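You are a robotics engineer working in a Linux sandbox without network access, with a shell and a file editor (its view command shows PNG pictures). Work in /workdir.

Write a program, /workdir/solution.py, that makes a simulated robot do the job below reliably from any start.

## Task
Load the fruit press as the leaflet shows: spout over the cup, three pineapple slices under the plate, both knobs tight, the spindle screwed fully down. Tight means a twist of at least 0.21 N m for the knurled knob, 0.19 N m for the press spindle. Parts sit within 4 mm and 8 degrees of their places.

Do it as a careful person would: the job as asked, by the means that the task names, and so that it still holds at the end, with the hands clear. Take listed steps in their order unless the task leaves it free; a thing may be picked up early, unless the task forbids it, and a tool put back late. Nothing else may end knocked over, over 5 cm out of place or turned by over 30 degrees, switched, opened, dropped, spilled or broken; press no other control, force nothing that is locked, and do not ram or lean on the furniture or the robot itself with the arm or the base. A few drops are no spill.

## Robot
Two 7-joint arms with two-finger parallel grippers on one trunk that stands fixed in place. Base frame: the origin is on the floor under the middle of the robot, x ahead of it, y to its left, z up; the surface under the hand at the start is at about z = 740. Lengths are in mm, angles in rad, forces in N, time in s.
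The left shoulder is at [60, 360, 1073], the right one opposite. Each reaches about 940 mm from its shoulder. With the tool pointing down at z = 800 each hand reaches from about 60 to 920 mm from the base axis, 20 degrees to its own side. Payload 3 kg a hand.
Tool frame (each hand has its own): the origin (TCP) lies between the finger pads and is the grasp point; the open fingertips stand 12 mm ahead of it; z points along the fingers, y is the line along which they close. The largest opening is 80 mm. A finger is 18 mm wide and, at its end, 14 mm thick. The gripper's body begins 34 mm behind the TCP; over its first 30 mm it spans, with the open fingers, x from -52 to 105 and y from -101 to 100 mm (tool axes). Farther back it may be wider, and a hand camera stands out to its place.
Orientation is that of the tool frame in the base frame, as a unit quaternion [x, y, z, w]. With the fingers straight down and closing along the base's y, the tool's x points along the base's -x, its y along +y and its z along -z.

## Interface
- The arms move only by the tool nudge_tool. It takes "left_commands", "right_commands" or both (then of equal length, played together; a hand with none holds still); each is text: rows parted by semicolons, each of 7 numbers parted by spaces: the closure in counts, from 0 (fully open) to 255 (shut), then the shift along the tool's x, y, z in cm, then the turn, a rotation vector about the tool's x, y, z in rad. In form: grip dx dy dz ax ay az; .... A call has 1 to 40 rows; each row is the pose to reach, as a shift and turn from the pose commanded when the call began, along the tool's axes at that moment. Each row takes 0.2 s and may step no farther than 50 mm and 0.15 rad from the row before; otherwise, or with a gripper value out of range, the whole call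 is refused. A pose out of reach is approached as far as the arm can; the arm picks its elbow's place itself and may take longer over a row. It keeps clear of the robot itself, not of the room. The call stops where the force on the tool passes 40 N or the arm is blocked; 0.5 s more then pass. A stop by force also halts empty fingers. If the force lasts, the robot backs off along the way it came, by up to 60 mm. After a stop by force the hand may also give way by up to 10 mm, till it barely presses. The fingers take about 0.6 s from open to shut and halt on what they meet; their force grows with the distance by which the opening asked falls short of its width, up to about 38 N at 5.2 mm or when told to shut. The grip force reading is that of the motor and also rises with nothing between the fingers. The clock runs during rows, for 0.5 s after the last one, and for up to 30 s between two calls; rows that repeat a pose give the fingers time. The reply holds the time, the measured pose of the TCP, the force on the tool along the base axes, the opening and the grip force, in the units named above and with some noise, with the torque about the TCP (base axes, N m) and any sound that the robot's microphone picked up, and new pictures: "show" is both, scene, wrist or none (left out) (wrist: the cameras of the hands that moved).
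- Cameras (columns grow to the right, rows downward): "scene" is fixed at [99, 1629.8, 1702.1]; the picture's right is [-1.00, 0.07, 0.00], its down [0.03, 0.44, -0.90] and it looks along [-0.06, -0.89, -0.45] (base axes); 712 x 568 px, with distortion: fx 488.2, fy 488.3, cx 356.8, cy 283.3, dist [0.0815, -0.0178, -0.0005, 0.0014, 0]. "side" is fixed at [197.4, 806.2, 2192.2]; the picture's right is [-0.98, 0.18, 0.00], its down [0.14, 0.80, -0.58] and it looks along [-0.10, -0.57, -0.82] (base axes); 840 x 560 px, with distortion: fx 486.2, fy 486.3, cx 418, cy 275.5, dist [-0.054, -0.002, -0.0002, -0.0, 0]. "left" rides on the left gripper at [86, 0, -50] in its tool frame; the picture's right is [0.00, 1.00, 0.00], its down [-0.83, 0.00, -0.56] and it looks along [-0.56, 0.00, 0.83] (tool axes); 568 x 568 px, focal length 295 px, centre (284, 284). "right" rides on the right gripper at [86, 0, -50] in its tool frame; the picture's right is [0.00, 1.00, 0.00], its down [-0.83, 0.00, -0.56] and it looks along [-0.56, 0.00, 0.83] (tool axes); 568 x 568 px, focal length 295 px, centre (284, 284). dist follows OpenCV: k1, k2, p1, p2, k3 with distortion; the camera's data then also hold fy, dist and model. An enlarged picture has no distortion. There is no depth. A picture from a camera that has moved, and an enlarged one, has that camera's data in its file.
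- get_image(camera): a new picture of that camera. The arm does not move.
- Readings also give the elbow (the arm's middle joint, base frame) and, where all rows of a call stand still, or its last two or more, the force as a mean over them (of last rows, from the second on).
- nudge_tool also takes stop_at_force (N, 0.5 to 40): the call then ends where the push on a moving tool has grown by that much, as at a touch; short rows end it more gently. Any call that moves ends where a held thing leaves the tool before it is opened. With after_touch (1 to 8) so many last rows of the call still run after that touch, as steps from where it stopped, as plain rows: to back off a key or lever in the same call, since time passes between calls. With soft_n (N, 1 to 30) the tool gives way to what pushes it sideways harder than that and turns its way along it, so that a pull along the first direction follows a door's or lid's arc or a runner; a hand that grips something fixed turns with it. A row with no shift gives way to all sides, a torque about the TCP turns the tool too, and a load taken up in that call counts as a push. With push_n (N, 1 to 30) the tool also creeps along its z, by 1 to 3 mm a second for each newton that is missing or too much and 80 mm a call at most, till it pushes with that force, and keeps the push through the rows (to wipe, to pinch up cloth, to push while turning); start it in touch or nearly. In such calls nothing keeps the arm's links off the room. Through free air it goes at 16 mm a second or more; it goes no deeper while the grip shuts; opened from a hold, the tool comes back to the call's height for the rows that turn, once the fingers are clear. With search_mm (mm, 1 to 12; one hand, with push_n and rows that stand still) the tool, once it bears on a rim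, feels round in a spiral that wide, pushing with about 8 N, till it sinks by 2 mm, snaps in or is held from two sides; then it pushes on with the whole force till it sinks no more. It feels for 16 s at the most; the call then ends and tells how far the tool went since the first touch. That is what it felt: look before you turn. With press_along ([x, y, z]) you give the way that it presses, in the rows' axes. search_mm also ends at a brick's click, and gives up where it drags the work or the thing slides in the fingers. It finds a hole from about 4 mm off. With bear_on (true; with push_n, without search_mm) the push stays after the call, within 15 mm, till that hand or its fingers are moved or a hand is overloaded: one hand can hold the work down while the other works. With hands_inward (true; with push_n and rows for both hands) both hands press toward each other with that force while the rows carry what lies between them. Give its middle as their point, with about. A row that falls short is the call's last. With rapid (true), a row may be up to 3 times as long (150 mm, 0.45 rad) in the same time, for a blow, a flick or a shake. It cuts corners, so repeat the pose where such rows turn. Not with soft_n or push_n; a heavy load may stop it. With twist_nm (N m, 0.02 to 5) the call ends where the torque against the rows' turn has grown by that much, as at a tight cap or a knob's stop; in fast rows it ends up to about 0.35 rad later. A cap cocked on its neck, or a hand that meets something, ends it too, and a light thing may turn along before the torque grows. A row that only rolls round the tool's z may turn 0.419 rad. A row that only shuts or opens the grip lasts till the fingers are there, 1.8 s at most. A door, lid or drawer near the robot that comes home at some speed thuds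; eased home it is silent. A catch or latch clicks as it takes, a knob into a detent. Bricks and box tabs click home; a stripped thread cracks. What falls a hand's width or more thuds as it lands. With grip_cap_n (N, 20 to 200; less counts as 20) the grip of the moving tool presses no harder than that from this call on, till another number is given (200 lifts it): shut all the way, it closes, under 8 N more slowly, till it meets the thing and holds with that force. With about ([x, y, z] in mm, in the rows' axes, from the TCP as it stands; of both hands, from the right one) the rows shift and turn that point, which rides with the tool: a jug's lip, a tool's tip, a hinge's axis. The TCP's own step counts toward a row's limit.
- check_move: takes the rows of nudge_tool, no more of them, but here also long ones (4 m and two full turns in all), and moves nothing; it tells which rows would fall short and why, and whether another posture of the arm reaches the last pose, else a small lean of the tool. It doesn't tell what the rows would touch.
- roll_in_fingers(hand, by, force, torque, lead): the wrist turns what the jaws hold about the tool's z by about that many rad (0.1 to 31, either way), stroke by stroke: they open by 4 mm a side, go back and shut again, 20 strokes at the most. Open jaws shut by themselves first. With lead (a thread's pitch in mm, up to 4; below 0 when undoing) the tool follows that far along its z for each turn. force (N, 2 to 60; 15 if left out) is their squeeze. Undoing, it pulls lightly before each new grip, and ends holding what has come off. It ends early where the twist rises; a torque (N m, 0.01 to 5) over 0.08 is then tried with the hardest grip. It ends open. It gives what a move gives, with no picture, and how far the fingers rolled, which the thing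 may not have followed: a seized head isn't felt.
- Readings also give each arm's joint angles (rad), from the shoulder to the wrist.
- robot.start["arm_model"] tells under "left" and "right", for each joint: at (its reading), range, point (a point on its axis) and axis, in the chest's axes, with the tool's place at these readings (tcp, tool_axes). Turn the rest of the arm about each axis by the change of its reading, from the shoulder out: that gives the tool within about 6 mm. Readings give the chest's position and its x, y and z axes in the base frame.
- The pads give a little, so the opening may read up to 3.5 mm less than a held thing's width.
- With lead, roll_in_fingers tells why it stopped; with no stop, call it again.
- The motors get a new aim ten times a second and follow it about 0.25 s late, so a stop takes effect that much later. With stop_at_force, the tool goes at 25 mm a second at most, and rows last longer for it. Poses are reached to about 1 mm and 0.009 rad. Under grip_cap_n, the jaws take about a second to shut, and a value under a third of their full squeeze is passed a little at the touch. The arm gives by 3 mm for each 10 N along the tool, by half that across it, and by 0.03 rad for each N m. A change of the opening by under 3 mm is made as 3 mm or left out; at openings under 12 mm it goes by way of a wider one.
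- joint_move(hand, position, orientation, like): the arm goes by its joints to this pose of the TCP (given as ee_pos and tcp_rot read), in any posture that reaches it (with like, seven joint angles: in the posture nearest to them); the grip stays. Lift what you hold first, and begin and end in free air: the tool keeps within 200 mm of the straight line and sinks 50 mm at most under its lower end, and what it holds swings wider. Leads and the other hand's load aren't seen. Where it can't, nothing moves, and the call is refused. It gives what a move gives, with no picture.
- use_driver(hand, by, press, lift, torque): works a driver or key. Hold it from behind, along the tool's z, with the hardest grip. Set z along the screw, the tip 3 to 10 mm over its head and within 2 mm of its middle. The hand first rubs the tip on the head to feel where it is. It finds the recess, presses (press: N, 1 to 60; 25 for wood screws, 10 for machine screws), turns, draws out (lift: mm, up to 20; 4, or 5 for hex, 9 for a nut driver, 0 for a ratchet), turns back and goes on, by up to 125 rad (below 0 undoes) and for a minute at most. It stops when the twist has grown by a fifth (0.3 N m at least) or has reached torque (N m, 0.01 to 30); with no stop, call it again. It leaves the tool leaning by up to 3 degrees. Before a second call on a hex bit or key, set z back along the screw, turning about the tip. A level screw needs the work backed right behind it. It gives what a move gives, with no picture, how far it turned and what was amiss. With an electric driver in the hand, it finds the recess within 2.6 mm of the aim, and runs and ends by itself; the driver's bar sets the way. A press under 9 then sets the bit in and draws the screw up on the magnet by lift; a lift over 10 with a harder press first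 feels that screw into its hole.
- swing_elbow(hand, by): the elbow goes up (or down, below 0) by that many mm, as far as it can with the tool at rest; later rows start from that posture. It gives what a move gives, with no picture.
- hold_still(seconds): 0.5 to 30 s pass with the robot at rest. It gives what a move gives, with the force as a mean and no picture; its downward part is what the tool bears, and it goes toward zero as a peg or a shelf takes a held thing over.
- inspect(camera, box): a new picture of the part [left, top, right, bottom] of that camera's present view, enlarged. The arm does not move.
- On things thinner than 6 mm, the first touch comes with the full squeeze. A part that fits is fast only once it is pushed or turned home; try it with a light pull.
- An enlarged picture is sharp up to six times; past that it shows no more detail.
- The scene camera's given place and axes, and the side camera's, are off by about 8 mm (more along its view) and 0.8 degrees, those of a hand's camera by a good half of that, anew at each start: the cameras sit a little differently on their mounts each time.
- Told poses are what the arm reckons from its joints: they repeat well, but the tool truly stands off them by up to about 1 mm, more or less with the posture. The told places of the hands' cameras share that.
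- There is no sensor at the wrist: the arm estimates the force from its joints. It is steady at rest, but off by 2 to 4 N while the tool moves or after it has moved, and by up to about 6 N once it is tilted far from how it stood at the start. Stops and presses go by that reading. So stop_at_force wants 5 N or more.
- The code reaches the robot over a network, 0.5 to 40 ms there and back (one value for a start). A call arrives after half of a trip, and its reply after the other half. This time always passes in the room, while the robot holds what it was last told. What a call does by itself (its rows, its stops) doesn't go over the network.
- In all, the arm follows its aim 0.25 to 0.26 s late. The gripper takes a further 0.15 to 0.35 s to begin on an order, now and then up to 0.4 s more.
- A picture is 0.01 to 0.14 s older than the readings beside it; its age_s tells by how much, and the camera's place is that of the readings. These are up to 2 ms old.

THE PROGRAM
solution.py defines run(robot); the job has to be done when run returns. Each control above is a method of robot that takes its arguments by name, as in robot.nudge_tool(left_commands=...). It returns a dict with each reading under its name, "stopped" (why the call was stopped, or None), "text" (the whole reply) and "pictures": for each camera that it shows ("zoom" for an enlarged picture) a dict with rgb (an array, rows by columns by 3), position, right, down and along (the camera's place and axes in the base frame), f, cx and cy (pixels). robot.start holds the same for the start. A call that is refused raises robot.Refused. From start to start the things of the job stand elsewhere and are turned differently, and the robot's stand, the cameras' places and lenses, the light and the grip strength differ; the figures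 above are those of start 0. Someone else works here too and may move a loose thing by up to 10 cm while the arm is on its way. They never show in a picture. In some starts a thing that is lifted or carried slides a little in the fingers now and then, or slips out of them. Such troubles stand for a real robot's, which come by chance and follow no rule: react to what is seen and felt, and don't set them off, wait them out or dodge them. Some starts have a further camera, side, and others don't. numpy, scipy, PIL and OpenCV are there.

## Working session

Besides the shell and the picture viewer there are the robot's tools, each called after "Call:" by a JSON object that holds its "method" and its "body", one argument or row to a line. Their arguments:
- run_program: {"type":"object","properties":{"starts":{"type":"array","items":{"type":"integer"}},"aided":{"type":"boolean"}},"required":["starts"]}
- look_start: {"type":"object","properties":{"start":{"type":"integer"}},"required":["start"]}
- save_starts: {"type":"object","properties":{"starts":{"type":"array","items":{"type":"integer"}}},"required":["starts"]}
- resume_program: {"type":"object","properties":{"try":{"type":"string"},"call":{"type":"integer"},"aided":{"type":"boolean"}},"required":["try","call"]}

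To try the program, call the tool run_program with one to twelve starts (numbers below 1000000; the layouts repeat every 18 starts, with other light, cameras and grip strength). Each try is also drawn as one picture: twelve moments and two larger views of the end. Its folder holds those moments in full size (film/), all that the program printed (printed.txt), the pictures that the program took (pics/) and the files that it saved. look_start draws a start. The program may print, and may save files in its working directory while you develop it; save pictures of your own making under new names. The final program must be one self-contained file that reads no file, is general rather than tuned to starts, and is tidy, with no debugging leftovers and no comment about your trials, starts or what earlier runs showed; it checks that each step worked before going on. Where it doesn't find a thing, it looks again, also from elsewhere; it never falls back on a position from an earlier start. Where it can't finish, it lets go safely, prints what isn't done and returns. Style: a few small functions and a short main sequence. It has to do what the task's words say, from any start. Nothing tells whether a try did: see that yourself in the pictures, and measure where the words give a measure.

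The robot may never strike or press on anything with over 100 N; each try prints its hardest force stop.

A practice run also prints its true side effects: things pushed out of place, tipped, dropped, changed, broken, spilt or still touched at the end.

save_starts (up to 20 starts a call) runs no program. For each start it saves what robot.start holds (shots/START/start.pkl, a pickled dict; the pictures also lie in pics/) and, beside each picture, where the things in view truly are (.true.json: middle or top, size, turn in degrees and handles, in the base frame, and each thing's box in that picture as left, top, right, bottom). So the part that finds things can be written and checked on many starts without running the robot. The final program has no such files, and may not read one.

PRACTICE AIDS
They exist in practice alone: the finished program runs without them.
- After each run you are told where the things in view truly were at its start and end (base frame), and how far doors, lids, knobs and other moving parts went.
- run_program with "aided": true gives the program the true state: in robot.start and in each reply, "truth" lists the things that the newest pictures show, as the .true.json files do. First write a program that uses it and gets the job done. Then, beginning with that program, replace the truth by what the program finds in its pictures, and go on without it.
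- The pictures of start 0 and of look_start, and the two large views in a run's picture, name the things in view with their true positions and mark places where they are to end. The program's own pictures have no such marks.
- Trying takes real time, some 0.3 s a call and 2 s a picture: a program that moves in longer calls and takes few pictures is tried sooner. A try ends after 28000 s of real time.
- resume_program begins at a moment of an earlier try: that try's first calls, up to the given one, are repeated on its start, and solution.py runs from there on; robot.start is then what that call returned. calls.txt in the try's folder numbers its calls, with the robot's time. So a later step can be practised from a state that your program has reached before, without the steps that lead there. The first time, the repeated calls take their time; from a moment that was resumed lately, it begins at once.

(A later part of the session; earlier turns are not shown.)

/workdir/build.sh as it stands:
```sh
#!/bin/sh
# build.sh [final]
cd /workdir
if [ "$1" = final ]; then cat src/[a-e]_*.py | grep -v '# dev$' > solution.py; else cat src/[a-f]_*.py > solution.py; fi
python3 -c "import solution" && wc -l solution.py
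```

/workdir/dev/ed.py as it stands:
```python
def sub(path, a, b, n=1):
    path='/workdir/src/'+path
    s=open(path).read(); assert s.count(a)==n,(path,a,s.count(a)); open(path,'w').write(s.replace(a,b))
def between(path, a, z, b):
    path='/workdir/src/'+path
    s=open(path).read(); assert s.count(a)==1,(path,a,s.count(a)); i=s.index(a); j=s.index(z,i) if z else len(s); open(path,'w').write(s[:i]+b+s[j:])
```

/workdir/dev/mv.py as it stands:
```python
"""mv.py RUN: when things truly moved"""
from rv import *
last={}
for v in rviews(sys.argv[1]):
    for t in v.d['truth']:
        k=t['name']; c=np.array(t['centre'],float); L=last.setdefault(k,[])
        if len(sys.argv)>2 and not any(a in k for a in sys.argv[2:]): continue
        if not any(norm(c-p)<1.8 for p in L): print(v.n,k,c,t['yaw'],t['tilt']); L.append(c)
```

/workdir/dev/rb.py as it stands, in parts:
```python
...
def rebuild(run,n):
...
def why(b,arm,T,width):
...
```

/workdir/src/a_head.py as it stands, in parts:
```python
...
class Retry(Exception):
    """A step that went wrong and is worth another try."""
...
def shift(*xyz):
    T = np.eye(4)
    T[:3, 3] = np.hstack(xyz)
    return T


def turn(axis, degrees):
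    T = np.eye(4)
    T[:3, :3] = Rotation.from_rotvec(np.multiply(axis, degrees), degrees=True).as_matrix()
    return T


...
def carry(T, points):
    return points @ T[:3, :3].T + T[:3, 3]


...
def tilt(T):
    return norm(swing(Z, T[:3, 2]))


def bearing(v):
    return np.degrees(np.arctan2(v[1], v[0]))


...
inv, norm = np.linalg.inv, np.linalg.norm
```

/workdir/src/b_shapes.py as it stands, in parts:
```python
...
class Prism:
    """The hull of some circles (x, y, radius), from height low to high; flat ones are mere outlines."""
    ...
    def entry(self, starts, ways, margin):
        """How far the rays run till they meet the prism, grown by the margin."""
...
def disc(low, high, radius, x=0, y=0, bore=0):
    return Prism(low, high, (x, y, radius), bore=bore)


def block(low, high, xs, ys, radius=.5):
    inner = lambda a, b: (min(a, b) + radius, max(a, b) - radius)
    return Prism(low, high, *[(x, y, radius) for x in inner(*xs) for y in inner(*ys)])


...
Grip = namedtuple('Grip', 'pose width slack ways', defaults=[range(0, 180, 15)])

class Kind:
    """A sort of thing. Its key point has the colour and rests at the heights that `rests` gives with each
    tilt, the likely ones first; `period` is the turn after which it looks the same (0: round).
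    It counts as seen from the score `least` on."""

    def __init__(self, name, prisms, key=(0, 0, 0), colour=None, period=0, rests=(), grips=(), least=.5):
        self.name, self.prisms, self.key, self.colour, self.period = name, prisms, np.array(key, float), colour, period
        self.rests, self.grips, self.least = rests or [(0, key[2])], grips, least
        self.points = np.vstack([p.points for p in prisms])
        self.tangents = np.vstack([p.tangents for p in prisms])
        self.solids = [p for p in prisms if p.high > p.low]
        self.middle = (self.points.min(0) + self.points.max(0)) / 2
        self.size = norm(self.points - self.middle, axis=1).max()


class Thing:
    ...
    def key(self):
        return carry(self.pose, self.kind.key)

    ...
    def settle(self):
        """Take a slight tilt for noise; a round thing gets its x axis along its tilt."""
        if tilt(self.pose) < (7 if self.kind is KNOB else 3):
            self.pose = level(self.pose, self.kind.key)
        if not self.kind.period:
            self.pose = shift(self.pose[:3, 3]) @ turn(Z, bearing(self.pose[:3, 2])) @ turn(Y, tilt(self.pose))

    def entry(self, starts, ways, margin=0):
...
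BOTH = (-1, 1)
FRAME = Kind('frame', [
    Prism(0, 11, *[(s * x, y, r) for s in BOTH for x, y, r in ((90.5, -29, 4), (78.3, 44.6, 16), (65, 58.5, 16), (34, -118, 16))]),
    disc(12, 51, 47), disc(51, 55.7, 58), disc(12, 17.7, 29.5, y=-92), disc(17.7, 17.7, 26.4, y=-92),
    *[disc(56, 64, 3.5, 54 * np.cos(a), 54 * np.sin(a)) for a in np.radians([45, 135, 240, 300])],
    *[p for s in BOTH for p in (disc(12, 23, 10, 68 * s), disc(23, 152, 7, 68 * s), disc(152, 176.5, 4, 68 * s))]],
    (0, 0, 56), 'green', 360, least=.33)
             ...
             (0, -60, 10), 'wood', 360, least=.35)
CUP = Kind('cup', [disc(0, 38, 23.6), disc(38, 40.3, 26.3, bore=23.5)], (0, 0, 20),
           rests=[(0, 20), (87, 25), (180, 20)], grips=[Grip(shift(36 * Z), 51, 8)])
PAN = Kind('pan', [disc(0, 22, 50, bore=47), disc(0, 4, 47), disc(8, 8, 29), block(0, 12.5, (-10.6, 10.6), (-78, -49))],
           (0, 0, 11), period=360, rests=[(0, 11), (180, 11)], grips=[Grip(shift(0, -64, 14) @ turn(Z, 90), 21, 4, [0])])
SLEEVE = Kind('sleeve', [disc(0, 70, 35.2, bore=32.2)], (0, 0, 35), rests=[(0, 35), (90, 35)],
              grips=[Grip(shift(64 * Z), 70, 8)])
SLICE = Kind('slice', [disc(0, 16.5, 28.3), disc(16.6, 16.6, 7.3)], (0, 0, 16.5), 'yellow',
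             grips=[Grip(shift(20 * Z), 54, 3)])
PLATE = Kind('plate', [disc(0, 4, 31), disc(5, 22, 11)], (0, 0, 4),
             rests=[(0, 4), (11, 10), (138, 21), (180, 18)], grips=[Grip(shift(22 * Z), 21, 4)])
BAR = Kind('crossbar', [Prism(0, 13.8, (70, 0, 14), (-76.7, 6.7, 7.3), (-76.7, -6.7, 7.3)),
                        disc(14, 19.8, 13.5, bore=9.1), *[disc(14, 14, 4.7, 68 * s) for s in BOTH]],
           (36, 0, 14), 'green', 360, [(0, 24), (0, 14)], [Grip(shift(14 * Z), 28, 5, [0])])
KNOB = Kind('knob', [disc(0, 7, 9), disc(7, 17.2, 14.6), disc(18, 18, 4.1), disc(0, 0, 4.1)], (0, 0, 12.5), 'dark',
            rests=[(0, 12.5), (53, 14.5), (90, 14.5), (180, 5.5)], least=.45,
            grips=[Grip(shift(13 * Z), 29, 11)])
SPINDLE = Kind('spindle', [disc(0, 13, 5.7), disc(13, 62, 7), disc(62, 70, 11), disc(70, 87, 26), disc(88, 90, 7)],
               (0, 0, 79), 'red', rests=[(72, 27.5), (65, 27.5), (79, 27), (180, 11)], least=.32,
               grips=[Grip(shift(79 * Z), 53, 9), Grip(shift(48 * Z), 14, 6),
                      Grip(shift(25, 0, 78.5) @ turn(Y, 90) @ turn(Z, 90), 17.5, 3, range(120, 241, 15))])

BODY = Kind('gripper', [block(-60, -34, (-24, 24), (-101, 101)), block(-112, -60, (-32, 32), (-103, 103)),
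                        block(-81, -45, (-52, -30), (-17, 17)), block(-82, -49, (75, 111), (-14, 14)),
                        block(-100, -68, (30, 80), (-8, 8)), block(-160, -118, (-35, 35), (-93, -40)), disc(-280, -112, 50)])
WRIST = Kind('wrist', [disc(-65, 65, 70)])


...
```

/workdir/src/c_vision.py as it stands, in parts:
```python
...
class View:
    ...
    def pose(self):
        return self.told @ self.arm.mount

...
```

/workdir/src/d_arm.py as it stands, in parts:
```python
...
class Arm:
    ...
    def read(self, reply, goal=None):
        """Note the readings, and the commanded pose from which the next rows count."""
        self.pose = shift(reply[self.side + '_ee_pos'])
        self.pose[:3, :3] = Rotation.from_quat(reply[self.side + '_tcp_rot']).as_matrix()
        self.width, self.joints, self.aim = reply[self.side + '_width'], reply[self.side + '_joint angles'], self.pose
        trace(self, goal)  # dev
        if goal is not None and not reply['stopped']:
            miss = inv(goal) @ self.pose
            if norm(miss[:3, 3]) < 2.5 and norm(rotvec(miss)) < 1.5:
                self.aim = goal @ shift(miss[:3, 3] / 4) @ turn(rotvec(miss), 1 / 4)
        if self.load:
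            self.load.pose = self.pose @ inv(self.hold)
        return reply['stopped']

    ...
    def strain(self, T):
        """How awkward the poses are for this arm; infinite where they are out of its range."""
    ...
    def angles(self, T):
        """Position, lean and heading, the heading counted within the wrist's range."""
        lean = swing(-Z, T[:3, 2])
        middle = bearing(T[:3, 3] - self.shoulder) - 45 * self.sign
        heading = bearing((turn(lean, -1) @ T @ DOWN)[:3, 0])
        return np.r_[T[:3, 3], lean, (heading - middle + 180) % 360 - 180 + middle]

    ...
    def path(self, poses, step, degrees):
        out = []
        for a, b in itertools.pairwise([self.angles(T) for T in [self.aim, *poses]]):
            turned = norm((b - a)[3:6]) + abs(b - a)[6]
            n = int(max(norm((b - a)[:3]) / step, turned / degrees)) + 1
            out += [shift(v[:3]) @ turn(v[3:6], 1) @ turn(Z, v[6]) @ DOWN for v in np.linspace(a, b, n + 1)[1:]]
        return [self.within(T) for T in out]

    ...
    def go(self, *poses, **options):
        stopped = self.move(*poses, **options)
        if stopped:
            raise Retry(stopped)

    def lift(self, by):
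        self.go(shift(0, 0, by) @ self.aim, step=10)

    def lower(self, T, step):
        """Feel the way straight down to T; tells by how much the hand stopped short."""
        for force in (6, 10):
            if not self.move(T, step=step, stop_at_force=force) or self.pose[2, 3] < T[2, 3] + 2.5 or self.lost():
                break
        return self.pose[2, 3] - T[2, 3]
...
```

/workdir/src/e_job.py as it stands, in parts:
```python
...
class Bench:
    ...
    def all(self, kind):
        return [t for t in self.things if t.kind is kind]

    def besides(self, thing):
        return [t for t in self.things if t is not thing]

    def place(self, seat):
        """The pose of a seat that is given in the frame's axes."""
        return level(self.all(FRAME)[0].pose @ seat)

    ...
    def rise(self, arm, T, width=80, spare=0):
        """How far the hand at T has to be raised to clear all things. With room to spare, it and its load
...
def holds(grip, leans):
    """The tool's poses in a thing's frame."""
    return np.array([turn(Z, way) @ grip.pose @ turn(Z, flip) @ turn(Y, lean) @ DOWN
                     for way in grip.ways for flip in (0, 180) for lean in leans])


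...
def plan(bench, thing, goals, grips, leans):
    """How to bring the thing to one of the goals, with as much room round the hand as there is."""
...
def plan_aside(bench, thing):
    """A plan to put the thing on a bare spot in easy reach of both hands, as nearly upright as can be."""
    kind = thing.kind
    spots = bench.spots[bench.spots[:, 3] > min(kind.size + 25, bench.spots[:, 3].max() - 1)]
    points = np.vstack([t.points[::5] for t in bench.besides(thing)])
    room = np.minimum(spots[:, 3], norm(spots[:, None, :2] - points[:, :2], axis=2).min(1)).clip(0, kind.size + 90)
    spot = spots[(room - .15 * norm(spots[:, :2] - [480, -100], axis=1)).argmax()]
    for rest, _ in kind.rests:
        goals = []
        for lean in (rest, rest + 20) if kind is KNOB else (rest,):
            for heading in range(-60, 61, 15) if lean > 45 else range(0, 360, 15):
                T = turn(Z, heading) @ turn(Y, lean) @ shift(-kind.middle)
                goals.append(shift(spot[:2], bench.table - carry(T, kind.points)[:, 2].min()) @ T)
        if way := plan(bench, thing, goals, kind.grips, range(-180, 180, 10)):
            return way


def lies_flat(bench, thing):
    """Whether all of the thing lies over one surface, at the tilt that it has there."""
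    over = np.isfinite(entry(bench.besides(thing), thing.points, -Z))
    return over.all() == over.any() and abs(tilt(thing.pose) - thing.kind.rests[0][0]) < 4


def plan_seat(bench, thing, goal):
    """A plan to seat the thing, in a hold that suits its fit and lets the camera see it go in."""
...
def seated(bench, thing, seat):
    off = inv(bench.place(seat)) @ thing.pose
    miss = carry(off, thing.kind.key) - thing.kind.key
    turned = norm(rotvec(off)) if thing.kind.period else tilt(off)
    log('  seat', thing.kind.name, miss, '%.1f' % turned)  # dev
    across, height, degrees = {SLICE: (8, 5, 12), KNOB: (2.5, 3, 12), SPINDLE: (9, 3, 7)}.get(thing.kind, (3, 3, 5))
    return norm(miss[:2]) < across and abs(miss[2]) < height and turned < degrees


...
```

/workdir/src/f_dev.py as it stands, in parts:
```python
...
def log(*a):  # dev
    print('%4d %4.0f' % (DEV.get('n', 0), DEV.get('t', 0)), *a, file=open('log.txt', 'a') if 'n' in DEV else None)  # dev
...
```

View /workdir/pics/o.png

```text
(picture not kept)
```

```bash
cd /workdir/dev
cat > /tmp/t11.py <<'EOF'
import sys; sys.path.insert(0,'/workdir/dev')
from rb import *
b,V=rebuild('022_start25',564); t,=b.all(SPINDLE)
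arm=b.arms[1]; b.room=5
for g in SPINDLE.grips:
    H=holds(g,range(-180,180,10)); c=arm.strain(t.pose@H); R=[(b.rise(arm,t.pose@H[i],g.width+10),i) for i in np.argsort(c)[:(c<30).sum()]]
    print(g.width,len(R))
    for r,i in sorted(R)[:4]: print('  ',arm.angles(t.pose@H[i]),'%.1f'%c[i],why(b,arm,t.pose@H[i],g.width+10))
EOF
OMP_NUM_THREADS=1 python3 /tmp/t11.py; grep -h "plan.*w 53\|plan.*w 17.5\|plan.*w 14 " ../runs/017_start7/log.txt | cut -c1-180; grep -h "track spindle" ../runs/017_start7/log.txt | head -1 | cut -c1-150;  grep -h "spindle" ../runs/022_start25/log.txt | head -3 | cut -c1-150; OMP_NUM_THREADS=1 python3 mv.py 022_start25 spindle;  OMP_NUM_THREADS=1 python3 mv.py 017_start7 spindle | head -3
```

```text
53 217
   [ 764.4 -461.4  776.3   22.2  -59.2    0.   185.5] 12.7 ['hand/board 16.8', 'grip/board 11.3']
   [ 764.4 -461.4  776.3   21.6  -49.1    0.   187.1] 10.0 ['hand/board 18.4', 'grip/board 3.3']
   [ 764.4 -461.4  776.3   11.1   10.5    0.    14.6] 4.2 ['hand/board 18.7']
   [ 764.4 -461.4  776.3   11.1   10.5    0.   194.6] 7.2 ['hand/board 18.7']
14 207
   [ 790.3 -451.7  762.4    8.2  -21.8    0.    20.5] 1.6 ['hand/spindl 33.8', 'grip/spindl 16.4']
   [ 790.3 -451.7  762.4    4.7  -12.4    0.    20.5] 1.2 ['hand/spindl 34.0', 'grip/spindl 13.8']
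   [ 790.3 -451.7  762.4   11.7  -31.2    0.    20.5] 2.8 ['hand/spindl 34.3', 'grip/spindl 18.2']
   [ 790.3 -451.7  762.4   15.2  -40.5    0.    20.5] 4.7 ['hand/spindl 35.0', 'grip/board 30.6']
17.5 130
   [ 772.7 -451.4  797.7  -23.7   19.     0.   -65.9] 9.2 ['hand/spindl 16.2']
   [ 775.3 -457.3  798.4  -19.    21.1    0.   112.9] 9.4 ['hand/spindl 16.3']
   [ 775.3 -457.3  798.4  -19.    21.1    0.   -67.1] 10.1 ['hand/spindl 16.3']
   [ 769.5 -446.1  795.4  -19.    21.1    0.   -67.1] 9.5 ['hand/spindl 17.6']
 507 1020   plan right cost 6.7 room 8 w 14 pick [ 790.3 -448.2  767.1   -4.6    9.     0.    27. ] put [ 391.4 -152.5  761.4   -6.9   -4.     0.   120. ] 15
 533 1070   plan right cost 9.2 room 8 w 53 pick [ 405.4 -177.9  769.1   41.4   14.2    0.   -50.2] put [ 602.  -150.6  969.6   26.   -15.     0.    60. ] 2
 505 1020   track spindle 0.44 [ 764.3 -461.4  777.1] t69.9 [err [-1.2  4.1  3.4] t65] moved [-1.5  6.4  1.7] scores [0.41, 0.44]
  46   62  stock spindle 0.47 [ 765.2 -467.1  777. ] t71.9 [err [ 0.2 -1.1  4.5] t65]
 558 1174   track spindle 0.56 [ 764.4 -461.4  776.3] t63.3 [err [-1.2  0.3 -1. ] t65] moved [-0.8  5.7 -0.5] scores [0.44, 0.56]
 558 1174 INSTALL spindle
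5 press spindle [ 795. -454.  762.] 24.0 65
415 press spindle [ 794. -451.  762.] 47.0 65
5 press spindle [ 795. -454.  762.] 24.0 65
373 press spindle [ 794. -451.  762.] 47.0 65
516 press spindle [ 792. -447.  762.] 51.0 65
```

```bash
cd /workdir/dev && nproc && git -C /workdir status >/dev/null 2>&1; grep -n "releases\|it is stuck" ../src/*.py | head -3; cat > /tmp/e6.py <<'EOF'
import sys; sys.path.insert(0,'/workdir/dev')
from ed import *
E='e_job.py'; B='b_shapes.py'; D='d_arm.py'
between(B, "class Kind:", "        self.points = np.vstack([p.points for p in prisms])", '''class Kind:
    """A sort of thing. Its key point has the colour and rests at the heights that `rests` gives with each
    tilt, the likely ones first; `period` is the turn after which it looks the same (0: round). It counts as
    seen from the score `least` on. `releases` are the tilts at which to put it down on the table, the best first."""

    def __init__(self, name, prisms, key=(0, 0, 0), colour=None, period=0, rests=(), releases=(), grips=(), least=.5):
        self.name, self.prisms, self.key, self.colour = name, prisms, np.array(key, float), colour
        self.period, self.rests, self.grips, self.least = period, rests or [(0, key[2])], grips, least
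        self.releases = releases or [lean for lean, _ in self.rests]
''')
between(B, "CUP = Kind(", "BODY = Kind(", '''CUP = Kind('cup', [disc(0, 38, 23.6), disc(38, 40.3, 26.3, bore=23.5)], (0, 0, 20),
           rests=[(0, 20), (87, 25), (180, 20)], releases=(0, 15, 87),
           grips=[Grip(shift(36 * Z), 51, 8), Grip(shift(18 * Z), 47.5, 6)])
PAN = Kind('pan', [disc(0, 22, 50, bore=47), disc(0, 4, 47), disc(8, 8, 29), block(0, 12.5, (-10.6, 10.6), (-78, -49))],
           (0, 0, 11), period=360, rests=[(0, 11), (180, 11)], releases=(0, 30, 55),
           grips=[Grip(shift(0, -64, 14) @ turn(Z, 90), 21, 4, [0]), Grip(shift(0, -66, 4) @ turn(Z, 90), 21, 4, [0])])
SLEEVE = Kind('sleeve', [disc(0, 70, 35.2, bore=32.2)], (0, 0, 35), rests=[(0, 35), (90, 35)], releases=(0, 15, 90),
              grips=[Grip(shift(64 * Z), 70, 8)])
SLICE = Kind('slice', [disc(0, 16.5, 28.3), disc(16.6, 16.6, 7.3)], (0, 0, 16.5), 'yellow',
             grips=[Grip(shift(20 * Z), 54, 3)])
PLATE = Kind('plate', [disc(0, 4, 31), disc(5, 22, 11)], (0, 0, 4),
             rests=[(0, 4), (11, 10), (138, 21), (180, 18)], releases=(0, 30, 55, 138, 120, 180),
             grips=[Grip(shift(22 * Z), 21, 4), Grip(shift(2 * Z), 62, 5)])
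BAR = Kind('crossbar', [Prism(0, 13.8, (70, 0, 14), (-76.7, 6.7, 7.3), (-76.7, -6.7, 7.3)),
                        disc(14, 19.8, 13.5, bore=9.1), *[disc(14, 14, 4.7, 68 * s) for s in BOTH]],
           (36, 0, 14), 'green', 360, rests=[(0, 24), (0, 14), (180, 6)], releases=(0, 30, 55),
           grips=[Grip(shift(14 * Z), 28, 5, [0]), Grip(shift(5 * Z), 28, 5, [0])])
KNOB = Kind('knob', [disc(0, 7, 9), disc(7, 17.2, 14.6), disc(18, 18, 4.1), disc(0, 0, 4.1)], (0, 0, 12.5), 'dark',
            rests=[(0, 12.5), (53, 14.5), (90, 14.5), (180, 5.5)], releases=(0, 20, 53, 73, 90, 110, 180), least=.45,
            grips=[Grip(shift(13 * Z), 29, 11)])
SPINDLE = Kind('spindle', [disc(0, 13, 5.7), disc(13, 62, 7), disc(62, 70, 11), disc(70, 87, 26), disc(88, 90, 7)],
               (0, 0, 79), 'red', rests=[(72, 27.5), (65, 27.5), (79, 27), (180, 11)], least=.32,
               grips=[Grip(shift(79 * Z), 53, 9), Grip(shift(46 * Z), 14, 6), Grip(shift(36 * Z), 14, 6),
                      Grip(shift(25, 0, 78.5) @ turn(Y, 90) @ turn(Z, 90), 17.5, 3, range(120, 241, 15))])

''')
between(E, "    for rest, _ in kind.rests:", "def lies_flat(", '''    for lean in kind.releases:
        T = turn(kind.grips[0].pose[:3, 1], lean) @ shift(-kind.middle)
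        foot = shift(spot[:2], bench.table - carry(T, kind.points)[:, 2].min())
        goals = [foot @ turn(Z, heading) @ T for heading in (range(-60, 61, 15) if lean > 60 else range(0, 360, 15))]
        if way := plan(bench, thing, goals, kind.grips, range(-180, 180, 10)):
            return way


''')
sub(E, "{SLICE: (8, 5, 12), KNOB: (2.5, 3, 12), SPINDLE: (9, 3, 7)}.get(thing.kind, (3, 3, 5))", "{SLICE: (8, 5, 12), KNOB: (8, 3.5, 12), SPINDLE: (9, 3.5, 7)}.get(thing.kind, (5, 3, 5))")
sub(D, """        self.width, self.joints, self.aim = reply[self.side + '_width'], reply[self.side + '_joint angles'], self.pose
""", """        self.width, self.joints, self.aim = reply[self.side + '_width'], reply[self.side + '_joint angles'], self.pose
        self.weight = -reply[self.side + '_contact_force'][2]
""")
sub(D, """    def lift(self, by):
        self.go(shift(0, 0, by) @ self.aim, step=10)
""", """    def lift(self, by):
        \"\"\"Go straight up; a load that is stuck is given up, so that it doesn't drag the press along.\"\"\"
        for part in (7, by - 7) if self.load else (by,):
            self.go(shift(0, 0, part) @ self.aim, step=10)
            if self.load and self.weight > 12:
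                self.load = None
                raise Retry('it is stuck')
""")
EOF
python3 /tmp/e6.py && cd .. && ./build.sh && cat runs/02[012]_start*/trace.txt | sed 's/.*\] [0-9.]* \[/[/' | tr -d '[],' | awk '{print int($3)}' | sort -n | uniq -c | head -8
cat > dev/mc.py <<'EOF'
"""mc.py KIND RUN..: drop the kind at random places and rests; can the planner get it seated?"""
from rb import *
import rb,lib
lib.__dict__['log']=lambda *a:None
rng=np.random.default_rng(1)
SEAT={'cup':shift(0,-92,12),'pan':shift(0,0,56),'sleeve':shift(0,0,60),'slice':shift(0,0,122),'plate':shift(0,0,115),'crossbar':shift(0,0,152),'knob':shift(68,0,173),'spindle':shift(0,0,151.5)}
REST={'cup':[0,87,180],'pan':[0,180],'sleeve':[0,90],'slice':[0],'plate':[0,138,180],'crossbar':[0,180],'knob':[0,53,90,180],'spindle':[72,180]}
FALL={'cup':{15:0},'sleeve':{15:0},'pan':{30:0,55:0},'crossbar':{30:0,55:0},'plate':{30:0,55:0,120:138},'knob':{20:0,73:53,110:90},'spindle':{65:72,79:72}}
def lay(b,t,xy,lean,h):
    T=turn(Z,h)@turn(Y,lean)@shift(-t.kind.middle); t.pose=shift(xy,b.table-carry(T,t.kind.points)[:,2].min())@T
    gap=min(entry(b.besides(t),t.points+1000*Z,-Z,2).min(),t.entry(np.vstack([o.points for o in b.besides(t)])-1000*Z,Z,2).min())
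    up=max(0,1000-gap); t.pose=shift(0,0,max(up-2,0))@t.pose; return up<14.5
name=sys.argv[1]; kind=KINDS[name]; res={}
for run in sys.argv[2:]:
    n=[int(l.split()[0]) for l in open(f'/workdir/runs/{run}/log.txt') if 'INSTALL '+name in l][0]
    b,V=rebuild(run,n+3); fr,=b.all(FRAME); t=min(b.all(kind),key=lambda t:norm(t.key-fr.key)); home=t.key[:2]; goal=b.place(SEAT[name])
    for lean in REST[name]:
        for where in 'path','press':
            while True:
                a=rng.uniform(0,6.3); xy=home+(fr.key[:2]-home)*rng.uniform(0,.7)+rng.normal(0,30,2) if where=='path' else fr.key[:2]+rng.uniform(60,170)*np.array([np.cos(a),np.sin(a)])
                if lay(b,t,xy,lean,rng.uniform(0,360)): break
            t.settle(); seq=[lean]; ok=False; t0=time.time()
            for _ in range(4):
                if plan_seat(b,t,goal): ok=True; break
                w=plan_aside(b,t)
                if not w: break
                r=round(tilt(w[2])); seq.append(r); r=FALL.get(name,{}).get(r,r)
                lay(b,t,carry(w[2],kind.middle)[:2],r,bearing(w[2][:3,2]) if r%180 else bearing(w[2][:3,0])); t.settle()
            res.setdefault((lean,where),[]).append(ok)
            if not ok: print(name,run[9:],where,(xy-fr.key[:2]).round(),seq,'%.0fs'%(time.time()-t0),flush=True)
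print(name,{k:'%d/%d'%(sum(v),len(v)) for k,v in res.items()})
EOF
```

```text
2
1343 solution.py
      1 -34
      1 -8
      6 -7
     28 -6
     63 -5
     89 -4
     95 -3
    388 -2
```

```bash
cd /workdir; ls; ls dev src; wc -l src/*.py solution.py; cat build.sh
```

```text
build.sh
dev
pics
runs
shots
solution.py
src
start0
summ.py
dev:
X0.pkl
base.py
calib0.py
calib1.py
d3.py
ed.py
lg.sh
lib.py
m1.py
m2.py
m3.py
m4.py
mc.py
meas.py
mv.py
p1.py
p2.py
pics
q1.py
rb.py
runs
rv.py
sheet.py
shots
sol_017.py
sol_020.py
sol_021.py
sol_022.py
survey1.py
t1.py
t10.py
t11.py
t12.py
t13.py
t14.py
t15.py
t2.py
t3.py
t4.py
t5.py
t6.py
t7.py
t8.py
t9.py
tune.py

src:
a_head.py
b_shapes.py
c_vision.py
d_arm.py
e_job.py
f_dev.py
    78 src/a_head.py
   156 src/b_shapes.py
   314 src/c_vision.py
   149 src/d_arm.py
   607 src/e_job.py
    39 src/f_dev.py
  1343 solution.py
  2686 total
#!/bin/sh
# build.sh [final]
cd /workdir
if [ "$1" = final ]; then cat src/[a-e]_*.py | grep -v '# dev$' > solution.py; else cat src/[a-f]_*.py > solution.py; fi
python3 -c "import solution" && wc -l solution.py
```

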